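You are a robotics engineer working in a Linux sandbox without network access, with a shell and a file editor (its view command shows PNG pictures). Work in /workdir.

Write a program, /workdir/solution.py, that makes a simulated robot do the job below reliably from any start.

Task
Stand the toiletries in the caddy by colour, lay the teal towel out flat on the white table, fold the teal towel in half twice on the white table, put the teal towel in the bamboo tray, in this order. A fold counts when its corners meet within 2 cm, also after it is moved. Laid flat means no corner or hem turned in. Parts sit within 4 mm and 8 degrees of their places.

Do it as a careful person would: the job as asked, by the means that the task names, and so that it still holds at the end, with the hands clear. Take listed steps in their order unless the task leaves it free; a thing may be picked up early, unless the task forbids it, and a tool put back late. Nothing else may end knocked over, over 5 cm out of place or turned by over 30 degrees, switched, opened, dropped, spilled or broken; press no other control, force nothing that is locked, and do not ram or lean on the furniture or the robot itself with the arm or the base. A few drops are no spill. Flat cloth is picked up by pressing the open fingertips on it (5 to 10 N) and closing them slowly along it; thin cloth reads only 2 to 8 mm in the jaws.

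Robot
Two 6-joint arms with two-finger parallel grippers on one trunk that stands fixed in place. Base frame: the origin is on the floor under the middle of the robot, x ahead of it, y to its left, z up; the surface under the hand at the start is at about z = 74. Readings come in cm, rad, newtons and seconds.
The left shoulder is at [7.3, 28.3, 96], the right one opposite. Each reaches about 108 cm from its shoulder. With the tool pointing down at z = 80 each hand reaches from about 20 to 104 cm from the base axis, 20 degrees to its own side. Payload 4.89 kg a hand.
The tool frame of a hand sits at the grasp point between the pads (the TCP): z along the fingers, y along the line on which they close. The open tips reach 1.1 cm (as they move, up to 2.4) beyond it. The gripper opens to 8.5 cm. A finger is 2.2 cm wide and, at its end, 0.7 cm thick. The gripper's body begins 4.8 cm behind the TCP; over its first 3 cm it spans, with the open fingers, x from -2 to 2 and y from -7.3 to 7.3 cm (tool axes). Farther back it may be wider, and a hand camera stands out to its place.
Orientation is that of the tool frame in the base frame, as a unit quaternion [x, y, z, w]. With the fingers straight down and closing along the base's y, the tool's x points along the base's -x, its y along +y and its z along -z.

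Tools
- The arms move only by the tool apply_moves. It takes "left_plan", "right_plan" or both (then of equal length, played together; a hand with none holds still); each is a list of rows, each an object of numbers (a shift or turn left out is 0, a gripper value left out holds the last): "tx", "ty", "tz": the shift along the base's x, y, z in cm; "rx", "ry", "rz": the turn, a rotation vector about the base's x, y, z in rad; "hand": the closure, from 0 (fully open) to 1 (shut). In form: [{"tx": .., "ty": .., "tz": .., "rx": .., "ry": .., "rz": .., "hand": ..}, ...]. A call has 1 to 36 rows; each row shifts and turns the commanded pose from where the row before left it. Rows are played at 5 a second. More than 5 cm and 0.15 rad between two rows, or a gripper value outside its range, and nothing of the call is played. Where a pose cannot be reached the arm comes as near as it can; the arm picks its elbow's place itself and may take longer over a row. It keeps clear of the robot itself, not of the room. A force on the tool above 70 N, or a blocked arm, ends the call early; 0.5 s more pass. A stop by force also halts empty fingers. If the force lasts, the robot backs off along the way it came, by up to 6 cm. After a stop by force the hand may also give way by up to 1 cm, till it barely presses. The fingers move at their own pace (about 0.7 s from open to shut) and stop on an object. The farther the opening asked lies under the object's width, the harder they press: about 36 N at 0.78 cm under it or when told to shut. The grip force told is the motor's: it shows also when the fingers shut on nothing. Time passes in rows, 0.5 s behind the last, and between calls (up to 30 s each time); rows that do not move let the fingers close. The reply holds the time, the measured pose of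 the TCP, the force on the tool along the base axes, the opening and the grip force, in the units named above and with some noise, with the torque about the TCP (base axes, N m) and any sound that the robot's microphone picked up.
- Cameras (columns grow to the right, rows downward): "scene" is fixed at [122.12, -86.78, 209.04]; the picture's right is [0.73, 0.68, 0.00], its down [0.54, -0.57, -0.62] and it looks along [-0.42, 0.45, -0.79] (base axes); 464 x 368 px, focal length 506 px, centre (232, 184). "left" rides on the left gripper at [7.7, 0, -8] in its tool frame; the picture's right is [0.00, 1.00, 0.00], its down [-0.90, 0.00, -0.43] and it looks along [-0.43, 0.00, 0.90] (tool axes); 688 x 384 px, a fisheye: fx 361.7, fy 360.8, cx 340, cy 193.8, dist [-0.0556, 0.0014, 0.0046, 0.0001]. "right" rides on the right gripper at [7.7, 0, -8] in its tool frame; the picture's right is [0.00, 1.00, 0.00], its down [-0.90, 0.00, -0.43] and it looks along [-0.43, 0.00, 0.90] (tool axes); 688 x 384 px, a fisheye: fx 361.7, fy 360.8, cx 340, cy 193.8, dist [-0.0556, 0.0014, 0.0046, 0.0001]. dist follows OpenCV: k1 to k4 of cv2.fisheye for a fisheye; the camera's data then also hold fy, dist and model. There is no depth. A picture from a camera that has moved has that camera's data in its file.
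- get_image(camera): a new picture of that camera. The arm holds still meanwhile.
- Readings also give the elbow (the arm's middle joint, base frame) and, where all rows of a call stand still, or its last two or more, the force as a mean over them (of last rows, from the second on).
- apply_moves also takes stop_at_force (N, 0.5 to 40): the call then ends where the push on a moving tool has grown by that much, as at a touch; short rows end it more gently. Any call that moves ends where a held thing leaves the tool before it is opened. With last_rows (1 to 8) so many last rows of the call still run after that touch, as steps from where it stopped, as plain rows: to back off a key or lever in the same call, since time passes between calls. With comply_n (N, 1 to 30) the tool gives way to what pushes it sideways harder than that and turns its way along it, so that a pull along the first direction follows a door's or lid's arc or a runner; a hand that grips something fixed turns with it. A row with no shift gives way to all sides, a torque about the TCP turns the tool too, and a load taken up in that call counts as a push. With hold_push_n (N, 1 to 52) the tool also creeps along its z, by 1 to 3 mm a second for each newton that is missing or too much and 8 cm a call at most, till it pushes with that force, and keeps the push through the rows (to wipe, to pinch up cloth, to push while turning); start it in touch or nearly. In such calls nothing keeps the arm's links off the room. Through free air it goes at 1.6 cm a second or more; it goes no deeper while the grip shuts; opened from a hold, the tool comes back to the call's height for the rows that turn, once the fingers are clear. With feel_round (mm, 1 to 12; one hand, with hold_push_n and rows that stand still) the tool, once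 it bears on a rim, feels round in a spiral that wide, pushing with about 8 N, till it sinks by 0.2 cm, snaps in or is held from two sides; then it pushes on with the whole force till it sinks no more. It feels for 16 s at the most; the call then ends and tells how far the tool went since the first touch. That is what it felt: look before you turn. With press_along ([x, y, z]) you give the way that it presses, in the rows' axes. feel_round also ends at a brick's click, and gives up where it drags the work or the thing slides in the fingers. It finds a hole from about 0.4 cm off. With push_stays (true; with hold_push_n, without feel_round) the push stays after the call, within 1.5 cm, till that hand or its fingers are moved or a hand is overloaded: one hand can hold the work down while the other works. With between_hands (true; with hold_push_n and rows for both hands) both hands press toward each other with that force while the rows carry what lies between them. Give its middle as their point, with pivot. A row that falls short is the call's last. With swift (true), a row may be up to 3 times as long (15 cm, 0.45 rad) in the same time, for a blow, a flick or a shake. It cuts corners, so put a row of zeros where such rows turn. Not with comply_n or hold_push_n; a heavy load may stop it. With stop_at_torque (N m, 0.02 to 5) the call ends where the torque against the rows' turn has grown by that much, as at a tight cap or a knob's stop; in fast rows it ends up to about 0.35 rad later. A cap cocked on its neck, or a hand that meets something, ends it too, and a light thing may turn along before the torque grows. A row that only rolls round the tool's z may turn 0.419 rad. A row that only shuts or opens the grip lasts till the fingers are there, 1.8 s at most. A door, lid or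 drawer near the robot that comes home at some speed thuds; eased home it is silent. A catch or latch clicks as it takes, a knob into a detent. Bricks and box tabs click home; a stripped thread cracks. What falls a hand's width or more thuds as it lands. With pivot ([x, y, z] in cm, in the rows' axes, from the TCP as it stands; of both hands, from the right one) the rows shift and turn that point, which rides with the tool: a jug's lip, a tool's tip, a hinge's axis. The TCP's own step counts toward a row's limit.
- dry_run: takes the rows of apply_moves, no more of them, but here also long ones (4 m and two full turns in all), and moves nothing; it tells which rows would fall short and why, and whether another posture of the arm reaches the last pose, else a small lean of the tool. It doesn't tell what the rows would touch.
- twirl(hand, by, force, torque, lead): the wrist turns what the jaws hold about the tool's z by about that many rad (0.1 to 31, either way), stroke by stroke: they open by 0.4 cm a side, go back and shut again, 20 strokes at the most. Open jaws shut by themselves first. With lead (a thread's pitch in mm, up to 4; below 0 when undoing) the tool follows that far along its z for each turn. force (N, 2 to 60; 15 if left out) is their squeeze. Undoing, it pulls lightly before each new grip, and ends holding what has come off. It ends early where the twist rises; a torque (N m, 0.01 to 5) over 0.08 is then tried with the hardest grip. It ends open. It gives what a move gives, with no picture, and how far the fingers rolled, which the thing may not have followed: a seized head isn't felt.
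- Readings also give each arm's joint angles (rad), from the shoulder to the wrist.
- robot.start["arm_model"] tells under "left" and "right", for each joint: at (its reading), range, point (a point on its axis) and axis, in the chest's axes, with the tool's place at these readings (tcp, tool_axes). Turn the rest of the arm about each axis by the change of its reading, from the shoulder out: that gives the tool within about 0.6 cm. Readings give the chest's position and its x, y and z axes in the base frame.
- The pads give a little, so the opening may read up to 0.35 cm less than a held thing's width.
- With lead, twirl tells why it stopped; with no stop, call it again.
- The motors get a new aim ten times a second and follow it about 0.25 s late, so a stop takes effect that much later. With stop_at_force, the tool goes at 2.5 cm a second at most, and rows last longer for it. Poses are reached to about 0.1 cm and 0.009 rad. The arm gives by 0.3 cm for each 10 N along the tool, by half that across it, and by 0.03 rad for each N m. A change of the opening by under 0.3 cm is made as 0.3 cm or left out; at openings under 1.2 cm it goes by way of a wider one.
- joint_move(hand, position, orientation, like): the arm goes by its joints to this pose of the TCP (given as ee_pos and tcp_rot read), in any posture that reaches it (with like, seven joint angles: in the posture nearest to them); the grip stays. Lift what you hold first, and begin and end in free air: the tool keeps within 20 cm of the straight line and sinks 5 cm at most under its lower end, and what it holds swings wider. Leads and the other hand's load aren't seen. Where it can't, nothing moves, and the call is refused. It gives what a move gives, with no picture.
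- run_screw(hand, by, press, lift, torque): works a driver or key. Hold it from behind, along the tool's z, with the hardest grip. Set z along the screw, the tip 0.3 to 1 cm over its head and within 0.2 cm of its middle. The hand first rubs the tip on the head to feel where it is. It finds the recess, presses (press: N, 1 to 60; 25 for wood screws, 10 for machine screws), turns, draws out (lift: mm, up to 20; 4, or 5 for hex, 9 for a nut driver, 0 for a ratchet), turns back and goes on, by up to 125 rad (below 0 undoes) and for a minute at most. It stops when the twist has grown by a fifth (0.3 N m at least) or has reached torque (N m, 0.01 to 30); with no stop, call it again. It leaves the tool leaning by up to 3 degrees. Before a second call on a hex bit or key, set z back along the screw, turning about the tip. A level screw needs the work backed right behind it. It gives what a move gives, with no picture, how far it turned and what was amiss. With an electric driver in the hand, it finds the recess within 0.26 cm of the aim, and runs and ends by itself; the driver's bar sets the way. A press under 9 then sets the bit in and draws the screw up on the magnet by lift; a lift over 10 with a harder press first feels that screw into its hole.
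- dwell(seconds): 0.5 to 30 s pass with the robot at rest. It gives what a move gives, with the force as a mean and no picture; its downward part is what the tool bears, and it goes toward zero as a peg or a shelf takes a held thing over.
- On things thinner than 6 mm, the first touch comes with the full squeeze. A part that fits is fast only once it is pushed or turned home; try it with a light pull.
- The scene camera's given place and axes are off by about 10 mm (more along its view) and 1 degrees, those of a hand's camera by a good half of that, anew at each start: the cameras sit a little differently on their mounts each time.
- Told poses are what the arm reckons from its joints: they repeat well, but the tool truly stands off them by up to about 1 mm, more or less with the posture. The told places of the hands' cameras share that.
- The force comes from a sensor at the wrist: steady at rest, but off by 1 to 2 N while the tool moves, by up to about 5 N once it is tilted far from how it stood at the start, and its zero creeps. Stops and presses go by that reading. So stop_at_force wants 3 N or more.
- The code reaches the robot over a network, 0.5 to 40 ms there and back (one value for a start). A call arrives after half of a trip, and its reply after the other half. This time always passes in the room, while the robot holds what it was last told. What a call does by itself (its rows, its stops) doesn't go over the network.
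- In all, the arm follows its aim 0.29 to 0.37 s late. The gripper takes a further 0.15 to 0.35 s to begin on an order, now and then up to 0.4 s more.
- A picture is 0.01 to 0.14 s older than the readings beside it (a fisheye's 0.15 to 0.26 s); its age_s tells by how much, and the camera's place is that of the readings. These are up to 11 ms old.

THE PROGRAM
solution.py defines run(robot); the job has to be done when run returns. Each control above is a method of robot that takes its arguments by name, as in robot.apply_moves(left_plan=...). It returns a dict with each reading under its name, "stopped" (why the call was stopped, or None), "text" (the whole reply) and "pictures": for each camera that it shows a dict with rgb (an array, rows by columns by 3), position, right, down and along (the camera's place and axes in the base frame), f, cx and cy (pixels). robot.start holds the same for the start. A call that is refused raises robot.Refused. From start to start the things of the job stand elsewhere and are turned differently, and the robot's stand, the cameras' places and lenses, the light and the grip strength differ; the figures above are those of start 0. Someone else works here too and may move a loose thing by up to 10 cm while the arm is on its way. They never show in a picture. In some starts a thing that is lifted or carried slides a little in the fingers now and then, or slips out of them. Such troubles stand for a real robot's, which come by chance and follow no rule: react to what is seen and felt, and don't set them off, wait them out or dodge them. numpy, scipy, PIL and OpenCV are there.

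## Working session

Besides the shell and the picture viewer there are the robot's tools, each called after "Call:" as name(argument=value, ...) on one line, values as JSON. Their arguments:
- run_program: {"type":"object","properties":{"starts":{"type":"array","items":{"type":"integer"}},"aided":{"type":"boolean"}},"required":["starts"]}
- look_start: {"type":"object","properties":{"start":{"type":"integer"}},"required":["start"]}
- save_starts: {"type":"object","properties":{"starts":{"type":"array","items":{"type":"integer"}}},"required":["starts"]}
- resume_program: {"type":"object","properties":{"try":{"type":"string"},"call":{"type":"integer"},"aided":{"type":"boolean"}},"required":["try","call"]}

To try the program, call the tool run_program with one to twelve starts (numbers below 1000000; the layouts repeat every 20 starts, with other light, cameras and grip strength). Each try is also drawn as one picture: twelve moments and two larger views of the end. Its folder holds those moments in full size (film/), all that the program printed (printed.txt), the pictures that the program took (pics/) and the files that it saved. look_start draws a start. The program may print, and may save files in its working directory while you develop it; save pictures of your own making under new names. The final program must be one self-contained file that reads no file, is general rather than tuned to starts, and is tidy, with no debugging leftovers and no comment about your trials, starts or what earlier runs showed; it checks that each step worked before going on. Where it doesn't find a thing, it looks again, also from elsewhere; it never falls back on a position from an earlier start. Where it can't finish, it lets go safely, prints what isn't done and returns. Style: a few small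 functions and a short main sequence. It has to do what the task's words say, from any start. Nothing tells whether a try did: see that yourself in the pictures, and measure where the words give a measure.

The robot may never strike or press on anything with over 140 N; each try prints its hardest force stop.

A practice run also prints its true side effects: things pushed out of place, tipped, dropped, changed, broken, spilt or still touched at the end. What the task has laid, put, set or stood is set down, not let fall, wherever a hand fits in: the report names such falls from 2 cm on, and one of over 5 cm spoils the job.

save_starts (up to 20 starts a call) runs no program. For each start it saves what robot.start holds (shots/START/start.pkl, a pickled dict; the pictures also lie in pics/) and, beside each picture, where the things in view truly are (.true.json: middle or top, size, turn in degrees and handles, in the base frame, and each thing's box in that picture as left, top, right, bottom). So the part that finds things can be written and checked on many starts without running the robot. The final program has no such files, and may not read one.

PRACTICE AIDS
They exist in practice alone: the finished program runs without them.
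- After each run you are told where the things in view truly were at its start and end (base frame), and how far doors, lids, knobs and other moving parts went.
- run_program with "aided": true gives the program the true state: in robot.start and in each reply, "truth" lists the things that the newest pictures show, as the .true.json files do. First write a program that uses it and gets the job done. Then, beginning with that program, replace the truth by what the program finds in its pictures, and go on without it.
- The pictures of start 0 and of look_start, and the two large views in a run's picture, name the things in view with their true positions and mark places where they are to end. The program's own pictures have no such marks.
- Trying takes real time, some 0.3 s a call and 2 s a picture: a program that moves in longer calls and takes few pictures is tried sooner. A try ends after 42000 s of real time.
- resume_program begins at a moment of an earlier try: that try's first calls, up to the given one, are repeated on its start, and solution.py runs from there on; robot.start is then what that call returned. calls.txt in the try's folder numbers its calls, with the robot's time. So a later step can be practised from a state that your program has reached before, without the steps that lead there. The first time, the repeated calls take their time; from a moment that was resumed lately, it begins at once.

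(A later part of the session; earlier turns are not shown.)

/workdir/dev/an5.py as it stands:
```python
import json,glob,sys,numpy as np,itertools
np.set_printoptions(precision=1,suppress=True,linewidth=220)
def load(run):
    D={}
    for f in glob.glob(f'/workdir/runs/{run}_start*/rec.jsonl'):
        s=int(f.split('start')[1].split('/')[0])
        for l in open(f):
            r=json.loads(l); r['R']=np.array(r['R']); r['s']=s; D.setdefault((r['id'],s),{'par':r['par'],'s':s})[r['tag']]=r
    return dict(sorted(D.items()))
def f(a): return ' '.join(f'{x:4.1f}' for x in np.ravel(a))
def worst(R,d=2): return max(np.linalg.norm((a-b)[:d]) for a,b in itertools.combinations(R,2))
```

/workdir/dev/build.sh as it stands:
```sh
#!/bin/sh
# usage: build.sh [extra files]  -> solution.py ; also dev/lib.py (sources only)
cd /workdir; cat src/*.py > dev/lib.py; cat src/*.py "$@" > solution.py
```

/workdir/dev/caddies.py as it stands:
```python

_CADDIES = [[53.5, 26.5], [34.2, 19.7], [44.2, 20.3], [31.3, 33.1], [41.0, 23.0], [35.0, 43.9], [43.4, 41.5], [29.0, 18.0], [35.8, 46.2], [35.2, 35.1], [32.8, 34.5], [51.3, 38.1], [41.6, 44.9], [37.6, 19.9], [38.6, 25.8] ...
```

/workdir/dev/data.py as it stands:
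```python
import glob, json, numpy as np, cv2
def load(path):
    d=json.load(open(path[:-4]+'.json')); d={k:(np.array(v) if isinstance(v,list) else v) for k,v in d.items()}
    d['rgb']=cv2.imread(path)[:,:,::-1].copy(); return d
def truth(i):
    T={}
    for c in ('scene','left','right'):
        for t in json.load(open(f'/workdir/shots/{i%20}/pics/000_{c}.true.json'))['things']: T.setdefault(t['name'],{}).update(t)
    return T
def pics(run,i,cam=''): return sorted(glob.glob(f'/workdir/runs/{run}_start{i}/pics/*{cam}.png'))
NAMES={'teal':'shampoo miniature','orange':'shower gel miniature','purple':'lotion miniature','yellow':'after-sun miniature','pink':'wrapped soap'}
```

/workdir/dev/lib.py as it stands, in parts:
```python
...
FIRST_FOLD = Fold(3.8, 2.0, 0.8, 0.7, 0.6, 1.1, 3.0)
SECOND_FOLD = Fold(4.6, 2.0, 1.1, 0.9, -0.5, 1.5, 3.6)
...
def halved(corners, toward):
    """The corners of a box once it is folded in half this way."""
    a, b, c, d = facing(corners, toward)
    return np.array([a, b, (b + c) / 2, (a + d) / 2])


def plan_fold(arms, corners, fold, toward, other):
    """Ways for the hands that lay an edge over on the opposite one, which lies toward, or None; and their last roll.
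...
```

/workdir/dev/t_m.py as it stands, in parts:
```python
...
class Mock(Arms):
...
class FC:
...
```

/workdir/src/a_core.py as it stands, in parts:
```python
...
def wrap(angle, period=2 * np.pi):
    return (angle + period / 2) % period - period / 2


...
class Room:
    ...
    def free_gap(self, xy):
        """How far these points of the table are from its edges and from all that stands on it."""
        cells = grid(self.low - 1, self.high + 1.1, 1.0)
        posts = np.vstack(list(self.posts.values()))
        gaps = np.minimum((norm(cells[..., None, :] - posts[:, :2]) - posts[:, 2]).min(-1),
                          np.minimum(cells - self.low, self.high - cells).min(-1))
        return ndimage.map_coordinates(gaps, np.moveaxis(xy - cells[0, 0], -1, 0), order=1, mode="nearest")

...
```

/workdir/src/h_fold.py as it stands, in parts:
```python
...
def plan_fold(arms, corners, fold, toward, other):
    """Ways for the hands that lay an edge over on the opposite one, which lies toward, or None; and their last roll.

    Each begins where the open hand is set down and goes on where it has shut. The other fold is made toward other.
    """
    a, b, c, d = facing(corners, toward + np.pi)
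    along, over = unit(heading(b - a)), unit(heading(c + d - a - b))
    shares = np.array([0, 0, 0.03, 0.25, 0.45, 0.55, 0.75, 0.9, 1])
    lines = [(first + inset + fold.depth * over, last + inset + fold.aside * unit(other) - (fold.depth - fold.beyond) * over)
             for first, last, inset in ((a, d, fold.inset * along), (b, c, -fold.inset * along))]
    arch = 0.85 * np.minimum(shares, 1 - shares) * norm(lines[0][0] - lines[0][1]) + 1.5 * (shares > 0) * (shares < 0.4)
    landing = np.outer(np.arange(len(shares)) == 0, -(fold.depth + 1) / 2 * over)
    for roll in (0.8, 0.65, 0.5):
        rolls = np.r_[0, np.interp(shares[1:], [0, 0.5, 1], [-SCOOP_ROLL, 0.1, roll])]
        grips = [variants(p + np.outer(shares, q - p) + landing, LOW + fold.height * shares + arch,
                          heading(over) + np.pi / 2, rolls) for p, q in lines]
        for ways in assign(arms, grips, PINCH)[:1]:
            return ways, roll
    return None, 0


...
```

```bash
cd /workdir; grep -h "1before" runs/03[02]_start38/printed.txt runs/02[789]_start38/printed.txt | cut -c1-200; cat > dev/t_15.py <<'E'
import sys; sys.path.insert(0,'/workdir/dev')
from t_m import *
def toward_robot(crease): return wrap(crease + np.pi / 2, np.pi) + np.pi
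for k in map(int,sys.argv[1:]):
    a=Mock(k); print(k,a.tb,a.room.caddy.round(1)); t0=time.time()
    for deg in (-160,-140,-120,-105,-75,-60,-40,-20,20,40,60,75,105,120,140,160):
        cr=np.radians(deg); out=''
        for dy in (8,3,-2):
            for x in range(48,73,6):
                C=FC([x,a.tb[1]+dy],np.array([41.3,27.5]),cr).r
                if a.room.free_gap(np.linspace(C,np.roll(C,1,0),12)).min()<1: out+=' .  '; continue
                s=toward_robot(cr); H=halved(C,cr)
                r=[plan_fold(a,C,FIRST_FOLD,cr,s)[1],plan_fold(a,H,SECOND_FOLD,s,cr)[1],plan_fold(a,H,SECOND_FOLD,s+np.pi,cr)[1]]
                out+=''.join({0:'x',.5:'5',.65:'6',.8:'O'}[v] for v in r)+' '
            out+='|'
        print(f'  {deg:4d}',out)
E
(python dev/t_15.py 18 2 > dev/o1.txt &  python dev/t_15.py 17 1 > dev/o2.txt; wait); cat dev/o1.txt dev/o2.txt
```

```text
1before c0 73.1 -23.0 x -41.2 0.4 -41.6 y -0.1 27.5 27.6 z 0.3 0.6 0.4 0.3 w  g  0.8
1before c0 73.1 -23.0 x -41.2 0.4 -41.6 y -0.1 27.5 27.6 z 0.3 0.6 0.4 0.3 w  g  0.8
18 [65. -5.] [45.3 37.3  1.6]
  -160  .   .  xOO xOO x66 | .   .  xO6 xO6 xO5 | .   .  OO5 xO5 x6x |
  -140  .   .  xO5 xOx xxx | .   .  xOx xxx xxx | .   .   .   .   .  |
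  -120  .   .  xO5 xOx xxx | .   .  xOx xxx xxx | .   .   .  xxx xxx |
  -105  .   .  xO5 xOx xxx | .  xO6 6O5 x5x xxx | .   .  xOx xxx xxx |
   -75  .  OOO 6O5 xOx xxx | .  6OO 5O6 xOx xxx | .   .   .   .   .  |
   -60  .   .  xOx xxx xxx | .   .  xO5 xOx xxx | .   .   .   .  xxx |
   -40  .   .  xOx xxx xxx | .   .  xOx xxx xxx | .   .  x65 xOx xxx |
   -20  .   .  xx5 xxx xxx | .   .  xOx xxx xxx | .   .  xOx xxx xxx |
    20  .   .  xOx xxx xxx | .   .  x6x xxx xxx | .   .  x5x xxx xxx |
    40  .   .  xOx xxx xxx | .   .  x5x xxx xxx | .   .   .   .   .  |
    60  .   .  xO5 x6x xxx | .   .  xOx xxx xxx | .   .   .  xxx xxx |
    75  .   .  x56 xOx xxx | .  xO6 xO5 xOx xxx | .   .  xO5 xOx xxx |
   105  .  5O6 5O5 xxx xxx | .  OOO OO5 xOx xxx | .   .   .   .   .  |
   120  .   .  xOx xxx xxx | .   .  xO5 xOx xxx | .   .   .   .  xxx |
   140  .   .  xOx xxx xxx | .   .  xO5 xOx xxx | .   .  xO6 xO5 xOx |
   160  .   .  xxx xxx xO5 | .   .  xO6 xO6 xO6 | .   .  xOO xOO xOO |
2 [65. -5.] [44.2 20.3  1.7]
  -160  .   .   .   .   .  | .   .   .  x56 xx5 | .   .  O65 xO5 x6x |
  -140  .   .   .  xOx xxx | .   .  xxx xxx xxx | .   .   .   .   .  |
  -120  .   .   .  x6x xxx | .   .  x6x xxx xxx | .   .   .  xxx xxx |
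  -105  .   .   .  x5x xxx | .   .   .  x6x xxx | .   .   .  xxx xxx |
   -75  .   .   .   .  xxx | .   .   .   .  xxx | .   .   .   .   .  |
   -60  .   .   .   .   .  | .   .   .   .   .  | .   .   .   .  xxx |
   -40  .   .   .   .   .  | .   .   .   .  xxx | .   .   .  xOx xxx |
   -20  .   .   .   .  xxx | .   .   .   .  xxx | .   .   .   .  xxx |
    20  .   .   .   .   .  | .   .   .  xxx xxx | .   .  x6x xxx xxx |
    40  .   .   .  xxx xxx | .   .  xxx xxx xxx | .   .   .   .   .  |
    60  .   .   .  x5x xxx | .   .  x5x xxx xxx | .   .   .  xxx xxx |
    75  .   .   .  x5x xxx | .   .   .  xOx xxx | .   .   .  xOx xxx |
   105  .   .   .   .  xxx | .   .   .   .  xxx | .   .   .   .   .  |
   120  .   .   .   .   .  | .   .   .   .   .  | .   .   .   .  xxx |
   140  .   .   .   .   .  | .   .   .   .  xxx | .   .   .  xO5 xOx |
   160  .   .   .   .  xO5 | .   .   .   .  xO6 | .   .   .   .  xOO |
17 [60.  0.] [39.9 25.9  1.3]
  -160  .   .   .  xx5  .  | .   .  x5O x6O  .  | .  OO6 xO6 xO6  .  |
  -140  .   .  xO6 xO5  .  | .  x66 xO5 xOx  .  | .   .   .   .   .  |
  -120  .   .  xO5 xOx  .  | .  666 xO5 x6x  .  | .   .   .  xxx  .  |
  -105  .   .  OO6 xOx xxx | .  6OO OO5 x6x xxx | .  xO6 665 x5x xxx |
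   -75  .   .   .  xxx xxx | .   .   .  xOx xxx | .   .   .   .  xxx |
   -60  .   .   .  xxx  .  | .   .   .  xxx  .  | .   .   .  x6x  .  |
   -40  .   .   .  xxx  .  | .   .  xOx xxx  .  | .   .  xOx xxx  .  |
   -20  .   .   .  xxx  .  | .   .  xx5 xxx  .  | .   .  xOx xxx  .  |
    20  .   .   .  xxx  .  | .   .  xOx xxx  .  | .  xO6 xOx xxx  .  |
    40  .   .  xO5 xOx  .  | .  x66 xOx xxx  .  | .   .   .   .   .  |
    60  .   .  xO5 x6x  .  | .  x56 xO5 x6x  .  | .   .   .  xxx  .  |
    75  .   .  x66 xOx xxx | .  5xx 5O5 xOx xxx | .  xx6 6O5 x6x xxx |
   105  .   .   .  xxx xxx | .   .   .  xxx xxx | .   .   .   .  xxx |
   120  .   .   .  xxx  .  | .   .   .  xxx  .  | .   .   .  xOx  .  |
   140  .   .   .  xxx  .  | .   .  xOx xxx  .  | .   .  xO5 xOx  .  |
   160  .   .   .  xOx  .  | .   .  xO5 xO5  .  | .   .  x56 xOO  .  |
1 [ 55. -10.] [34.2 19.7 -1.6]
  -160  .   .  xxx  .   .  |xO6 OO5 xO5  .   .  |xO5 56x x6x  .   .  |
  -140  .  OO5 xOx  .   .  |565 66x 66x  .   .  | .   .   .   .   .  |
  -120  .  665 x6x  .   .  |xO6 x65 x6x  .   .  | .   .  xxx  .   .  |
  -105  .  5O6 66x xxx  .  | .  xO5 x6x xxx  .  |xO6 xO5 56x 5xx  .  |
   -75  .   .  xOx xxx  .  | .   .  xOx xxx  .  | .   .   .  xxx  .  |
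   -60  .   .   .   .   .  | .   .  xOx  .   .  | .   .  x6x  .   .  |
   -40  .   .  xOx  .   .  | .  x66 xO5  .   .  | .  x5O xO5  .   .  |
   -20  .   .  xOx  .   .  | .   .  xOx  .   .  | .  xOO xO5  .   .  |
    20  .   .  xOx  .   .  |6O6 xO5 xxx  .   .  |x65 x6x xxx  .   .  |
    40  .  xO5 xOx  .   .  |665 5Ox xxx  .   .  | .   .   .   .   .  |
    60  .  565 x6x  .   .  |6O6 665 x6x  .   .  | .   .  xxx  .   .  |
    75  .  OO6 66x xxx  .  | .  OO6 O6x xxx  .  |xxx x65 x6x xxx  .  |
   105  .   .  555 xxx  .  | .   .  5O5 x6x  .  | .   .   .  xOx  .  |
   120  .   .   .   .   .  | .   .  xO5  .   .  | .   .  xO6  .   .  |
   140  .   .  xO5  .   .  | .  xOO xO6  .   .  | .  xOO x6O  .   .  |
   160  .   .  xOO  .   .  | .   .  x6O  .   .  | .  xx6 x5O  .   .  |
```

```bash
cd /workdir; sed -i 's/for roll in (0.8, 0.65, 0.5):/for roll in (0.8, 0.65, 0.5, 0.3, 0.1):/' src/h_fold.py; sed -i "s/{0:'x',/{0:'x',.1:'1',.3:'3',/" dev/t_14.py dev/t_15.py; sh dev/build.sh dev/caddies.py dev/head.py; (python dev/t_15.py 2 17 > dev/o1.txt &  python dev/t_14.py 1.57 0 1 2 4 13 17 18 > dev/o2.txt; wait); cat dev/o1.txt dev/o2.txt
```

```text
2 [65. -5.] [44.2 20.3  1.7]
  -160  .   .   .   .   .  | .   .   .  x56 x15 | .   .  O65 xO5 x63 |
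  -140  .   .   .  xO3 xx1 | .   .  x3x xx3 xx1 | .   .   .   .   .  |
  -120  .   .   .  x63 xx1 | .   .  x63 xx1 xxx | .   .   .  xx1 xxx |
  -105  .   .   .  353 xx1 | .   .   .  363 xx1 | .   .   .  1x1 xxx |
   -75  .   .   .   .  xx1 | .   .   .   .  xx1 | .   .   .   .   .  |
   -60  .   .   .   .   .  | .   .   .   .   .  | .   .   .   .  xx1 |
   -40  .   .   .   .   .  | .   .   .   .  xxx | .   .   .  xO3 xx1 |
   -20  .   .   .   .  xxx | .   .   .   .  xxx | .   .   .   .  xxx |
    20  .   .   .   .   .  | .   .   .  1xx xxx | .   .  363 1xx xxx |
    40  .   .   .  xx1 xxx | .   .  113 xx1 xxx | .   .   .   .   .  |
    60  .   .   .  x53 xx1 | .   .  15x xx1 xxx | .   .   .  xx1 xxx |
    75  .   .   .  353 xx1 | .   .   .  3O3 xx1 | .   .   .  1O3 xx1 |
   105  .   .   .   .  xx1 | .   .   .   .  xx1 | .   .   .   .   .  |
   120  .   .   .   .   .  | .   .   .   .   .  | .   .   .   .  xx1 |
   140  .   .   .   .   .  | .   .   .   .  xx1 | .   .   .  xO5 xO3 |
   160  .   .   .   .  xO5 | .   .   .   .  xO6 | .   .   .   .  xOO |
17 [60.  0.] [39.9 25.9  1.3]
  -160  .   .   .  x35  .  | .   .  x5O x6O  .  | .  OO6 xO6 xO6  .  |
  -140  .   .  xO6 xO5  .  | .  x66 xO5 xO3  .  | .   .   .   .   .  |
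  -120  .   .  xO5 xO3  .  | .  666 xO5 x63  .  | .   .   .  xx1  .  |
  -105  .   .  OO6 xO3 xx1 | .  6OO OO5 363 xx1 | .  3O6 665 353 xx1 |
   -75  .   .   .  xx1 xxx | .   .   .  xO3 xxx | .   .   .   .  xxx |
   -60  .   .   .  xx1  .  | .   .   .  xx1  .  | .   .   .  x63  .  |
   -40  .   .   .  xxx  .  | .   .  1O3 xx1  .  | .   .  1O3 xx1  .  |
   -20  .   .   .  1xx  .  | .   .  x35 xxx  .  | .   .  xO3 xxx  .  |
    20  .   .   .  xx1  .  | .   .  1O3 xx1  .  | .  3O6 1O1 xxx  .  |
    40  .   .  xO5 xO3  .  | .  166 1O3 xx1  .  | .   .   .   .   .  |
    60  .   .  xO5 x63  .  | .  356 1O5 x63  .  | .   .   .  xx1  .  |
    75  .   .  366 1O3 xxx | .  51x 5O5 3O3 xxx | .  x36 6O5 363 xxx |
   105  .   .   .  xx1 xxx | .   .   .  1x3 xx1 | .   .   .   .  xx1 |
   120  .   .   .  xx1  .  | .   .   .  xx1  .  | .   .   .  xO3  .  |
   140  .   .   .  xxx  .  | .   .  xO3 xx1  .  | .   .  xO5 xO3  .  |
   160  .   .   .  xO3  .  | .   .  xO5 xO5  .  | .   .  x56 xOO  .  |
0 [ 70. -10.] [53.5 26.5 -1.5]
   10   .   .   .   .   .   .   .   .  |   .   .   .   .   .   .   .   .  | 
    6   .   .   .   .   .   .   .   .  |   .   .   .   .   .   .   .   .  | 
    2   .   .   .   .   .   .   . xOO  |   .   .   .   .   .   .   . xxO  | 
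   -2   .   . OOO OOO OOO 5OO 3OO xOO  |   .   . 3OO 3OO 5OO 3OO 3xO 1xO  | 
6
1 [ 55. -10.] [34.2 19.7 -1.6]
   10   .   .   . 15O 1OO 16O 1xO xxO  |   .   .   . 1OO 1OO 1OO 1xO xxO  | 
    6   .   .   . 35O 3OO 36O 3xO 1xO  |   .   .   . 6OO OOO 66O xxO xxO  | 
    2   .   .   . 55O 66O 56O 3xO 1xO  |   .   .   . 5OO 6OO 5OO 5xO xxO  | 
   -2   .   .   . 6OO 6OO 6OO 6xO xxO  |   .   .   . 3OO 5OO 3OO 3xO 1xO  | 
10
2 [65. -5.] [44.2 20.3  1.7]
   10   .   .   .   .   .   . x6O xxO  |   .   .   .   .   .   . 36O 16O  | 
    6   .   .   .   .   .   . x6O xxO  |   .   .   .   .   .   . x6O xxO  | 
    2   .   .   .   .   .   . x6O xOO  |   .   .   .   .   .   . x6O xxO  | 
   -2   .   .   .   .   .   . 15O 16O  |   .   .   .   .   .   . xxO xxO  | 
7
4 [ 65. -10.] [41.  23.  -1.5]
   10   .   .   .   .   . 15O xOO xxO  |   .   .   .   .   . xOO x6O xxO  | 
    6   .   .   .   .   . 35O 36O 16O  |   .   .   .   .   . x6O x6O xxO  | 
    2   .   .   .   .   . 5OO 36O 16O  |   .   .   .   .   . 5OO 5xO xxO  | 
   -2   . 5Ox xOx xOO 1OO 6OO 66O x6O  |   . 15O xOO xOO 3OO 36O 3xO 1xO  | 
9
13 [ 60. -10.] [37.6 19.9  1.6]
   10   .   .   .   . 15O 1OO 1OO xxO  |   .   .   .   . xOO 16O 16O xxO  | 
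    6   .   .   .   . 15O 3OO 3OO 1xO  |   .   .   .   . x6O 66O x5O xxO  | 
    2   .   .   .   . 55O 56O 36O 1xO  |   .   .   .   . 56O 56O 5xO xxO  | 
   -2   .   .   .   . 66O O6O 66O xxO  |   .   .   .   . 36O 35O 3xO 1xO  | 
9
17 [60.  0.] [39.9 25.9  1.3]
   10   .   .   .   . 31O 36O 3xO 3xO  |   .   .   .   . 5OO 5OO 56O 3xO  | 
    6   .   .   .   . 53O 5OO 5OO xxO  |   .   .   .   . 1OO 56O 36O 1xO  | 
    2   .   .   .   . x5O xOO xOO xxO  |   .   .   .   . xOO 16O 16O xxO  | 
   -2   .   .   .   . 15O 1OO 1OO xxO  |   .   .   .   . xOO x6O x6O xxO  | 
10
18 [65. -5.] [45.3 37.3  1.6]
   10   .   .   .   .   . x5O xOO xxO  |   .   .   .   .   . xOO 1OO 15O  | 
    6   . 5OO 5Ox 3Ox xOO 1OO xOO xxO  |   . OOO OOO xOO xOO 3OO 1OO xxO  | 
    2   . 5OO 6OO 6OO 5OO 3OO 1OO x6O  |   . 6OO 6OO OOO OOO OOO xOO xxO  | 
   -2   . 5OO 6OO 6OO 6OO 5OO 3OO 16O  |   . 5OO 5OO 5OO 5OO 5OO 5xO xxO  | 
13
```

```bash
cd /workdir; ls dev; ls runs | sed 's/_start.*//' | uniq -c | awk '{printf "%s:%s ",$2,$1}'
```

```text
an5.py
an6.py
an7.py
an8.py
base0.py
br.sh
build.sh
caddies.py
cal.pkl
cam.py
core_tmp.py
data.py
dbg.py
fold8.py
fold9.py
head.py
kin.py
lib.py
m.png
m1.png
main_items.py
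main_r1.py
main_r2.py
main_r3.py
main_r4.py
main_x1.py
main_x2.py
main_x3.py
main_x4.py
main_x5.py
main_x6.py
main_x7.py
main_x8.py
mkres.py
mkres2.py
mont.py
near.py
o1.txt
o2.txt
pv.py
q.py
res.py
sc0.png
sc1.png
sc2.png
sc3.png
src_011
src_013
src_015
src_031
src_033
t_10.py
t_11.py
t_12.py
t_13.py
t_14.py
t_15.py
t_5.py
t_6.py
t_7.py
t_8.py
t_9.py
t_c.py
t_c2.py
t_cal.py
t_collect.py
t_d.py
t_e.py
t_e2.py
t_f.py
t_i.py
t_l.py
t_m.py
t_o.py
t_p.py
t_r.py
t_s.py
t_w.py
tc.py
tops.py
track.py
vw.py
x0.py
003:1 004:1 005:3 006:12 007:12 008:10 009:1 010:1 011:12 012:12 013:12 014:12 015:12 016:1 017:1 018:1 019:1 020:1 021:1 022:1 023:1 024:1 025:1 026:1 027:1 028:1 029:1 030:1 031:12 032:1 033:1 
```

```bash
cd /workdir; for k in 3 4 5 6 7; do echo "== $k"; cut -c1-260 dev/main_x$k.py | grep -n "def \|params\|pick\|dict(" | head -14; done
```

```text
== 3
3:def which():
6:def tlog(tag, cloth=None):
9:def plan_fold(arms, corners, length, two, inset, reach, peak):
25:def fold(arms, cloth, corners, length, two, inset, opening, force):
38:def to_tray(arms, cloth, corners, opens, inset, opening, force, smooth):
56:def box(cloth):
62:def run(robot):
== 4
2:def which():
6:def rel():
9:def DEBUG(arms, tag, hands):
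13:def tlog(tag, cloth):
16:def box(cloth):
20:def frame_of(corners, length):
24:def fold_b(arms, cloth, length, two, opening, force):
33:def fold_a(arms, cloth, length, two, inset, opening, force):
55:def carry(arms, cloth, closed, style, tray, opening, force):
83:def cycle(arms, k):
103:def run(robot):
== 5
2:def which():
6:def rec(tag, **more):
10:    with open('rec.jsonl', 'a') as f: print(json.dumps(dict(id=_X['id'], call=_S['n'], tag=tag.strip(), R=R.round(2).tolist(), C=C.tolist(), u=float(_X['u']), open=t['lies_open'], top=t['top_z'], par=_X['par'], **more), default=lambda x: np.asarray(x).tolist()
11:def DEBUG(arms, tag, hands):
14:def box(cloth):
18:def frame_of(corners, length):
22:def sweep(arms, hands, u, opening, z, length, roll=0.0):
32:            rows.append(dict(zip(("tx", "ty", "tz", "rx", "ry", "rz"), np.r_[T - tcp, Rotation.from_matrix(A @ axes.T).as_rotvec()].tolist()))); tcp, axes = T, A
37:def fold_b(arms, cloth, length, P):
58:def hem_corners(cloth, closed):
63:def run_in(room, across):
66:def fold_a(arms, cloth, closed, two, P):
93:def drag(arms, cloth, closed, across, P):
117:def params(i):
== 6
1:import json, pickle, gzip
2:def which():
6:def rec(tag, **more):
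10:    with open('rec.jsonl', 'a') as f: print(json.dumps(dict(id=_X['id'], call=_S['n'], tag=tag.strip(), R=R.round(2).tolist(), C=C.tolist(), u=float(_X['u']), open=t['lies_open'], top=t['top_z'], par=_X['par'], **more), default=lambda x: np.asarray(x).tolist()
11:def keep(arms, view, hand, tag):
12:    with gzip.open(f"v_{_X['id']}_{tag}.pkz", 'wb') as f: pickle.dump(dict(pic=view.picture, mount=arms.mount[hand], C=towel_truth()[_X['order']], pose=dict(arms.pose), tray=arms.room.tray), f)
13:def DEBUG(arms, tag, hands, **more):
16:def box(cloth):
20:def frame_of(corners, length):
24:def fold_b(arms, cloth, length, stage, Q):
61:def run_in(room, across):
64:def drag(arms, cloth, closed, across, P):
88:def close_ups(arms, cloth, f):
93:def params(i):
== 7
1:def track(stage, centre, e, d0, d):
9:def stretches(room, hang, breadth, here, extra, across=None):
16:def fold_b(arms, cloth, X, stage, Q, closed):
34:def fold_f(arms, cloth, X, Q, closed):
65:def scoop_pose(A, yaw, w, roll):
68:def stroke(arms, hand, poses, widths):
72:def scoop_way(A, yaw, sense, floor, opening, gap, R):
76:def carry(arms, cloth, closed, across, Q):
124:def params(i):
125:    pick = lambda j, opts: opts[np.random.default_rng(j + 100 * (i % 7)).permutation(12)[i // 7 % 12] % len(opts)]
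127:    Q2 = (dict(opening=pick(1, (5, 6.5, 8)), force=pick(2, (6, 10)), gap=pick(3, (1.25, 1.7)), inset=2.6, hem=3.2 * (kind == 'BYh')) if kind[0] == 'B' else
128:          dict(opening=pick(1, (4.6, 6)), force=pick(2, (7, 10)), gap=pick(3, (0, 1.25, 1.25, 1.6)), margin=pick(4, (0.3, 1.3)), side=pick(5, (2.4, 4)), extra=3, arc=pick(6, (0, 0.5)), smooth=pick(7, (0, 0.5, 0.5))))
129:    return dict(kind=kind, X=int(kind[1] == 'X'), Q1=dict(opening=4.6, force=7, inset=1.8, gap=0), Q2=Q2,
130:                Q3=dict(d=pick(10, (2.2, 3.2, 4.5, 6.5)), R=pick(11, (0.35, 0.8)), gap=pick(12, (0, 1.25)), path=pick(13, ('drag', 'hang')), release=pick(14, ('plain', 'reverse')), extra=1.5, press=0.1))
```

```bash
cd /workdir; sed -n 120,160p dev/main_x7.py | cut -c1-260; cat dev/an7.py | cut -c1-300; python dev/an7.py 015 2 2>&1 | cut -c1-200 | head -70
```

```text
    else:
        stroke(arms, RIGHT, poses[::-1], widths[::-1]); log('   reversed', arms.force(RIGHT), arms.reply['stopped']); arms.move({RIGHT: way_out(arms.pose[RIGHT])}, step=2.0)
    return unit(h3)
N = 84
def params(i):
    pick = lambda j, opts: opts[np.random.default_rng(j + 100 * (i % 7)).permutation(12)[i // 7 % 12] % len(opts)]
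    kind = ('FY', 'BYc', 'FX', 'BYh', 'FY', 'BX', 'FX')[i % 7]
    Q2 = (dict(opening=pick(1, (5, 6.5, 8)), force=pick(2, (6, 10)), gap=pick(3, (1.25, 1.7)), inset=2.6, hem=3.2 * (kind == 'BYh')) if kind[0] == 'B' else
          dict(opening=pick(1, (4.6, 6)), force=pick(2, (7, 10)), gap=pick(3, (0, 1.25, 1.25, 1.6)), margin=pick(4, (0.3, 1.3)), side=pick(5, (2.4, 4)), extra=3, arc=pick(6, (0, 0.5)), smooth=pick(7, (0, 0.5, 0.5))))
    return dict(kind=kind, X=int(kind[1] == 'X'), Q1=dict(opening=4.6, force=7, inset=1.8, gap=0), Q2=Q2,
                Q3=dict(d=pick(10, (2.2, 3.2, 4.5, 6.5)), R=pick(11, (0.35, 0.8)), gap=pick(12, (0, 1.25)), path=pick(13, ('drag', 'hang')), release=pick(14, ('plain', 'reverse')), extra=1.5, press=0.1))
def cycle(arms, i):
    let_go_at = np.zeros((0, 2)); P = params(i); _X.update(on=False, id=i, par=P); log('PAR', i, P); X = P['X']
    for tries in range(14):
        cloth = see_towel(arms); r = cloth.rectangle(); log('SEEN', _S['T']['teal towel']['lies_open'], None if r is None else sides(r))
        if r is not None and (np.sort(sides(r)) > np.repeat(TOWEL, 2) - 1.0 - 0.8 * (tries > 3)).all(): break
        let_go_at = spread(arms, cloth, let_go_at, tries)
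    else: return
    u = None; _X['order'] = [0, 1, 2, 3]; rec('0done', box=sides(r).round(1), tries=tries)
    for f, z in ((1, 74.7), (2, 75.2), (3, 75.7)):
        _X['on'] = str(f)
        for _ in range(2):
            Q = P[f'Q{f}']; v = carry(arms, cloth, u, X, Q) if f == 3 else fold_f(arms, cloth, X, Q, u) if f == 2 and P['kind'][0] == 'F' else fold_b(arms, cloth, X, f, Q, u)
            cloth = see_towel(arms, z); rec(f'{f}done' if v is not False and v is not None else f'{f}failed', area=round(cloth.area), box=sides(box(cloth)).round(1), rect=cloth.rectangle() is not None)
            np.save(f'o_{i}_{f}.npy', cloth.outline)
            if v is not False: break
        if v is None or v is False: return
        u = v; C = towel_truth()[_X['order']][:, :2]
        if f == 1 and max(norm(C[0] - C[1]), norm(C[2] - C[3])) > 3 or f == 2 and np.ptp(C, axis=0).max() > 8: return
        if f > 1: close_ups(arms, cloth, f)
def run(robot):
    arms = Arms(robot, Room()); room = arms.room
    survey(arms); n = which()
    try: stand_toiletries(arms)
    except Trouble as e: log('TROUBLE', e)
    room.posts.pop("towel", None)
    for k in range(N // 12):
        try: cycle(arms, (n + 8) % 20 % 12 + 12 * k)
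        except Exception as e: log('TROUBLE', _tb.format_exc()); release(arms, BOTH)
        if _time.time() - _S['t0'] > 9000: break
import sys; sys.path.insert(0,'/workdir/dev')
from an5 import *
D=load(sys.argv[1]); what=sys.argv[2]
def g(a): return ' '.join(f'{x:.1f}' for x in np.ravel(a))
def b1(r): R=r['R']; return g((R[1]-R[0])[:2])+'|'+g((R[3]-R[2])[:2])
def b2(r): R=r['R']; return g(R[1:,0])+'|'+g(R[1:,1])
def zz(r): R=r['R']; return g(R[0,2]-R[1:,2])+'|'+g(R[1:,1])
if what=='1':
    for X in (0,1):
        A=np.array([np.r_[(d['1done']['R'][1]-d['1done']['R'][0])[:2],(d['1done']['R'][3]-d['1done']['R'][2])[:2]] for d in D.values() if '1done' in d and d['par']['X']==X])
        print(X,len(A),A.mean(0),A.std(0),np.sort(np.maximum(np.hypot(*A[:,:2].T),np.hypot(*A[:,2:].T))))
    print(np.bincount([d['0done']['tries'] for d in D.values()]),len(D))
for (i,s),d in D.items():
    P=d['par']; Q=P['Q2']
    if what==P['kind'] and '2done' in d:
        b=d['2before']['R']; pre=g([b[1,0]-b[0,0],b[2,0]-b[3,0],b[1,1]-b[0,1],b[2,1]-b[3,1]])
        if what[0]=='B': print(i,Q['opening'],Q['force'],Q['gap'],'g',g(d['2pinched']['g']),'pre',pre,'UP',zz(d['2up']),'DN',b2(d['2down']),'END',b2(d['2done']),'W',g(worst(d['2done']['R'])))
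        else: print(i,*[Q[k] for k in ('opening','force','gap','margin','side','arc','smooth')],'g',g(d['2pinched']['g'] if Q['gap'] else d['2pinched']['w']),'pre',pre,'H',g(d['2half']['R'][1,:2]),'DN',g(d['2down']['R'][1:,0]),'END',b2(d['2done']),'W',g(worst(d['2done']['R'])))
```

```bash
cd /workdir; python dev/an7.py 015 1| cut -c1-200; for k in FX BX; do echo $k; python dev/an7.py 015 $k 2>&1 | cut -c1-200; done; sed -n 34,63p dev/main_x7.py | cut -c1-240
```

```text
0 37 [ 1.7 -0.1  1.6 -0.1] [1.2 0.4 1.2 0.4] [0.5 0.8 1.  1.  1.  1.  1.  1.1 1.1 1.1 1.2 1.2 1.2 1.2 1.2 1.3 1.4 1.4 1.4 1.5 1.6 2.1 2.3 2.7 2.7 2.9 3.4 3.4 3.5 3.5 3.5 3.6 3.6 3.6 3.7 3.8 4.6]
1 25 [0.9 0.1 0.8 0.1] [0.3 0.4 0.4 0.4] [0.6 0.7 0.9 0.9 0.9 0.9 1.  1.  1.  1.  1.  1.  1.1 1.1 1.1 1.2 1.2 1.3 1.3 1.4 1.5 1.5 1.6 1.7 1.8]
[ 0  2  2 12 15 13  4  3  4  2  5] 62
FX
2 6 7 1.25 0.3 4 0.5 0.5 g 10.4 9.2 pre -0.2 -0.2 -1.2 -0.9 H 3.9 -1.7 DN 3.9 -2.0 -2.5 END 3.8 -1.5 0.0|-1.6 -2.4 -1.2 W 5.4
6 6 10 1.25 1.3 2.4 0 0.5 g 3.2 3.9 pre -0.1 -0.1 -1.1 -0.8 H 3.1 -1.2 DN 3.2 -8.2 -3.3 END 3.1 -8.5 -2.8|-1.2 -1.6 -0.9 W 11.6
9 4.6 7 0 1.3 2.4 0 0 g 0.7 0.8 pre -0.8 -0.6 -0.6 -0.6 H 3.0 -0.8 DN 2.9 -4.2 -2.2 END 2.7 -4.3 -1.5|-1.2 -1.0 -1.0 W 7.0
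13 4.6 10 1.25 1.3 4 0.5 0 g 0.1 2.8 pre -0.6 -0.6 -1.2 0.6 H -0.8 -2.0 DN -0.8 3.6 3.3 END -0.7 3.7 2.9|-1.9 -12.6 -7.9 W 13.1
16 4.6 7 1.25 1.3 2.4 0 0 g 6.3 3.1 pre -0.1 0.0 -1.0 -0.7 H 3.2 -2.0 DN 3.3 -3.3 -1.4 END 3.3 -3.5 0.5|-1.7 -1.9 -1.3 W 6.8
20 4.6 10 0 0.3 2.4 0 0.5 g 0.8 0.6 pre -0.2 -0.3 -0.9 -0.6 H 4.4 -1.1 DN 4.4 -2.5 -2.1 END 4.5 -2.7 0.5|-0.3 -1.1 -0.5 W 7.2
23 6 10 0 0.3 2.4 0 0.5 g 1.2 1.0 pre 0.5 0.6 -0.4 -1.1 H 2.4 -0.7 DN 2.4 -6.7 -3.7 END 2.3 -7.2 -3.4|-0.8 -1.7 -0.2 W 9.5
27 6 7 1.25 0.3 4 0.5 0.5 g 11.1 10.0 pre 0.0 0.1 -1.0 -0.9 H 3.2 -1.9 DN 3.2 -3.9 -2.3 END 3.2 -2.0 -0.5|-1.9 -1.4 -0.8 W 5.2
30 4.6 10 1.25 1.3 4 0.5 0.5 g 3.2 4.3 pre 0.4 0.3 -0.1 -0.6 H 2.8 -0.8 DN 2.8 -3.9 -0.6 END 2.7 -3.7 -0.7|-0.8 -1.4 -1.1 W 6.4
34 6 7 1.25 0.3 2.4 0 0.5 g 12.2 12.2 pre 0.8 0.8 -1.0 -1.3 H 3.4 -1.8 DN 3.5 -6.0 -2.4 END 3.5 -6.5 -1.8|-1.5 -2.1 -0.7 W 10.0
37 6 10 1.6 0.3 4 0 0.5 g 2.9 2.8 pre 0.0 0.2 -0.7 -0.9 H 1.9 -0.6 DN 1.9 -5.2 -4.4 END 1.9 -5.0 -2.5|-0.7 -1.0 0.1 W 6.9
41 6 10 0 1.3 2.4 0.5 0 g 0.8 0.9 pre -0.1 0.3 -1.0 -0.8 H 1.6 -1.1 DN 1.5 -8.0 -6.0 END 1.5 -8.3 -5.4|-1.1 -1.7 -1.3 W 9.8
44 4.6 7 1.25 0.3 2.4 0 0 g 2.9 2.6 pre 0.3 0.2 -0.8 -0.5 H 3.1 -0.9 DN 3.1 -2.6 -2.3 END 3.1 -2.5 -0.3|-0.9 -1.6 -0.8 W 5.6
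48 4.6 10 1.6 0.3 4 0.5 0.5 g 1.2 0.8 pre 0.4 0.2 0.2 -1.0 H 6.7 -2.6 DN 6.7 4.6 6.4 END 5.5 4.2 6.1|-2.5 -12.2 -12.7 W 14.1
58 6 10 0 0.3 4 0 0.5 g 0.9 0.9 pre -0.0 -0.1 -0.5 -0.6 H 6.5 -3.5 DN 6.5 -2.3 -0.4 END 6.4 -2.2 -0.1|-2.6 -2.3 -2.3 W 8.6
65 6 7 1.6 1.3 2.4 0.5 0.5 g 1.4 1.8 pre -0.9 -0.8 -1.2 -0.3 H 3.9 -1.9 DN 3.9 -6.0 -4.5 END 4.0 -6.1 -4.1|-1.7 -2.3 -1.6 W 10.1
69 4.6 7 1.25 1.3 4 0 0 g 0.1 2.4 pre 0.7 0.8 -0.8 -1.2 H 4.4 3.5 DN 5.3 -6.4 -4.2 END 5.2 -9.6 -12.8|3.3 4.2 5.7 W 18.1
BX
5 5 10 1.7 g 0.0 0.7 pre 0.7 0.6 -0.9 -1.7 UP 1.0 1.0 1.0|0.2 5.4 7.0 DN 1.2 12.2 12.6|-0.1 -0.2 1.4 END 1.3 12.2 12.6|-0.1 -0.2 1.4 W 12.7
12 5 6 1.25 g 0.6 1.9 pre 0.6 0.8 -1.1 -1.2 UP 0.4 0.4 0.3|-0.7 -1.3 0.4 DN 0.5 19.7 19.3|-0.8 -4.7 -2.9 END 0.5 19.7 19.3|-0.8 -4.7 -2.9 W 20.2
19 6.5 6 1.25 g 10.6 7.5 pre -0.1 0.1 -1.0 -1.1 UP 2.3 2.5 1.9|-2.0 -2.4 -1.7 DN 4.3 4.7 3.6|-1.8 -2.8 -1.5 END 4.2 4.7 3.6|-1.9 -2.8 -1.5 W 5.4
26 8 10 1.25 g 5.1 4.1 pre -0.0 0.3 -1.0 -1.1 UP 0.6 0.8 0.0|-0.7 -0.7 -0.1 DN 1.9 2.5 1.0|-0.6 -0.9 0.2 END 1.9 2.4 1.0|-0.7 -1.0 0.1 W 2.6
33 5 6 1.7 g 0.0 1.2 pre 0.6 0.8 -0.8 -1.5 UP 0.3 0.3 -0.4|-0.7 -1.2 0.4 DN -0.3 18.4 18.9|-0.7 -19.7 -17.8 END -0.3 19.5 19.9|-0.8 -19.9 -18.1 W 27.9
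47 6.5 10 1.25 g 11.0 6.5 pre -0.0 0.3 -1.0 -0.8 UP 0.6 0.5 -1.2|-0.8 0.1 1.7 DN 2.5 2.8 0.6|-0.7 0.1 2.2 END 2.5 2.9 0.6|-0.7 0.1 2.2 W 3.4
54 8 6 1.25 g 3.3 3.3 pre 0.3 0.2 -1.0 -0.7 UP 0.3 0.7 -0.6|-0.6 -0.8 -0.0 DN 1.4 2.2 0.7|-0.1 -0.8 0.3 END 1.4 2.2 0.7|-0.1 -0.9 0.3 W 2.4
61 6.5 6 1.7 g 0.8 2.4 pre 0.1 -0.0 -0.8 -1.2 UP 0.7 0.4 -0.7|-0.7 -0.6 0.8 DN 2.3 2.5 1.0|-0.8 -0.3 1.1 END 2.2 2.5 1.0|-0.8 -0.4 0.9 W 2.5
def fold_f(arms, cloth, X, Q, closed):
    opening, gap = Q['opening'], Q['gap']; inset = opening / 2 + 0.7 + Q['margin']; reach = inset + opening / 2
    p, q, m, n = frame_of(box(cloth), TOWEL[1 - X]); L = norm(q - p); a = L / 2 - 1.25; L2 = L - reach - a; apex = TABLE_Z + L2 + 0.5; z = LOW + L - reach + 1.5
    options = stretches(arms.room, a + 2, norm(n - m), (m + n) / 2, Q['extra'], X); best = unit(options[options[:, 4].argmax(), 2]); plan = None
    for p, q in sorted([(p, q), (q, p)], key=lambda pq: (pq[0] - pq[1]) @ best):
        u = unit(heading(q - p)); e = turned(u, np.pi / 2); half = norm(n - m) / 2 - Q['side']
        points = [p + inset * u + s * half * e for s in ((1, -1) if X else (0,))]
        plan = plan_lay(arms, points, heading(u) + np.pi / 2, opening, (options, heading(u), 2 * np.pi, 0, a + 2, (z, z, apex)))
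        if plan: break
    if not plan: return None
    poses, ways = plan; hands = list(ways); w = ways[hands[0]]; d = unit(heading(w[-1] - w[3])); track(2, (m + n) / 2, e, u, d); truth = 'teal towel' in _S['T']
    mid = lambda: np.mean([arms.pose[h][:3] for h in hands], 0)
    side = (towel_truth()[_X['order']][2:, :2].mean(0) - p) @ e if truth else 0
    if not pinch(arms, cloth, poses, opening, Q['force'], 40, gap): return False
    u2 = _X['u']; _X['u'] = heading(-u); DEBUG(arms, 'pinched', hands); _X['u'] = u2
    arms.move({h: ways[h][:4] for h in hands}, step=2.5); arms.robot.dwell(seconds=1.5); DEBUG(arms, 'up', hands)
    arms.move({h: ways[h][4:] for h in hands}, step=1.8); DEBUG(arms, 'half', hands)
    end = towel_truth()[_X['order']][:2, :2].mean(0) - side * turned(d, np.pi / 2) if truth else mid()[:2] - (a + 3) * d
    now = mid(); log('   end', turned(end - now[:2], -heading(d)), a)
    if norm(end + (a + 3) * d - now[:2]) > 8: end = now[:2] - (a + 3) * d
    top, goal = lifted(end + (a + 1.4) * d, apex), lifted(end + (reach - max(gap, 0.8) / 2) * d, TABLE_Z + 3.2)
    s = np.linspace(0, 1, 6); k = Q['arc']; path = top + np.c_[(1 - k) * s + k * np.sin(s * np.pi / 2), (1 - k) * s + k * np.sin(s * np.pi / 2), (1 - k) * s + k * (1 - np.cos(s * np.pi / 2))] * (goal - top)
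    arms.move({h: arms.pose[h] + posed((path - now)[:, :2], (path - now)[:, 2]) for h in hands}, step=1.5); DEBUG(arms, 'down', hands, end=end)
    widths = [gap] * 3 + list(np.linspace(max(gap + 0.4, 1.2), opening + 0.4, int(1.5 * opening) + 2))
    if Q['smooth']:
        for h in hands: arms.move({h: [at_height(arms.pose[h], TABLE_Z + 1.4)]}, step=0.4, stop_at_force=3.5)
        arms.grip(hands, widths, -Q['smooth'] * d, hold_push_n=3, press_along=[0, 0, -1])
    else:
        arms.move({h: [at_height(arms.pose[h], TABLE_Z + 2.5)] for h in hands}); arms.grip(hands, widths, -0.5 * d)
    arms.grip(hands, widths[-1:]); log('   opened at', [arms.pose[h][2] for h in hands]); arms.move({h: way_out(arms.pose[h]) for h in hands}, step=2.0)
```

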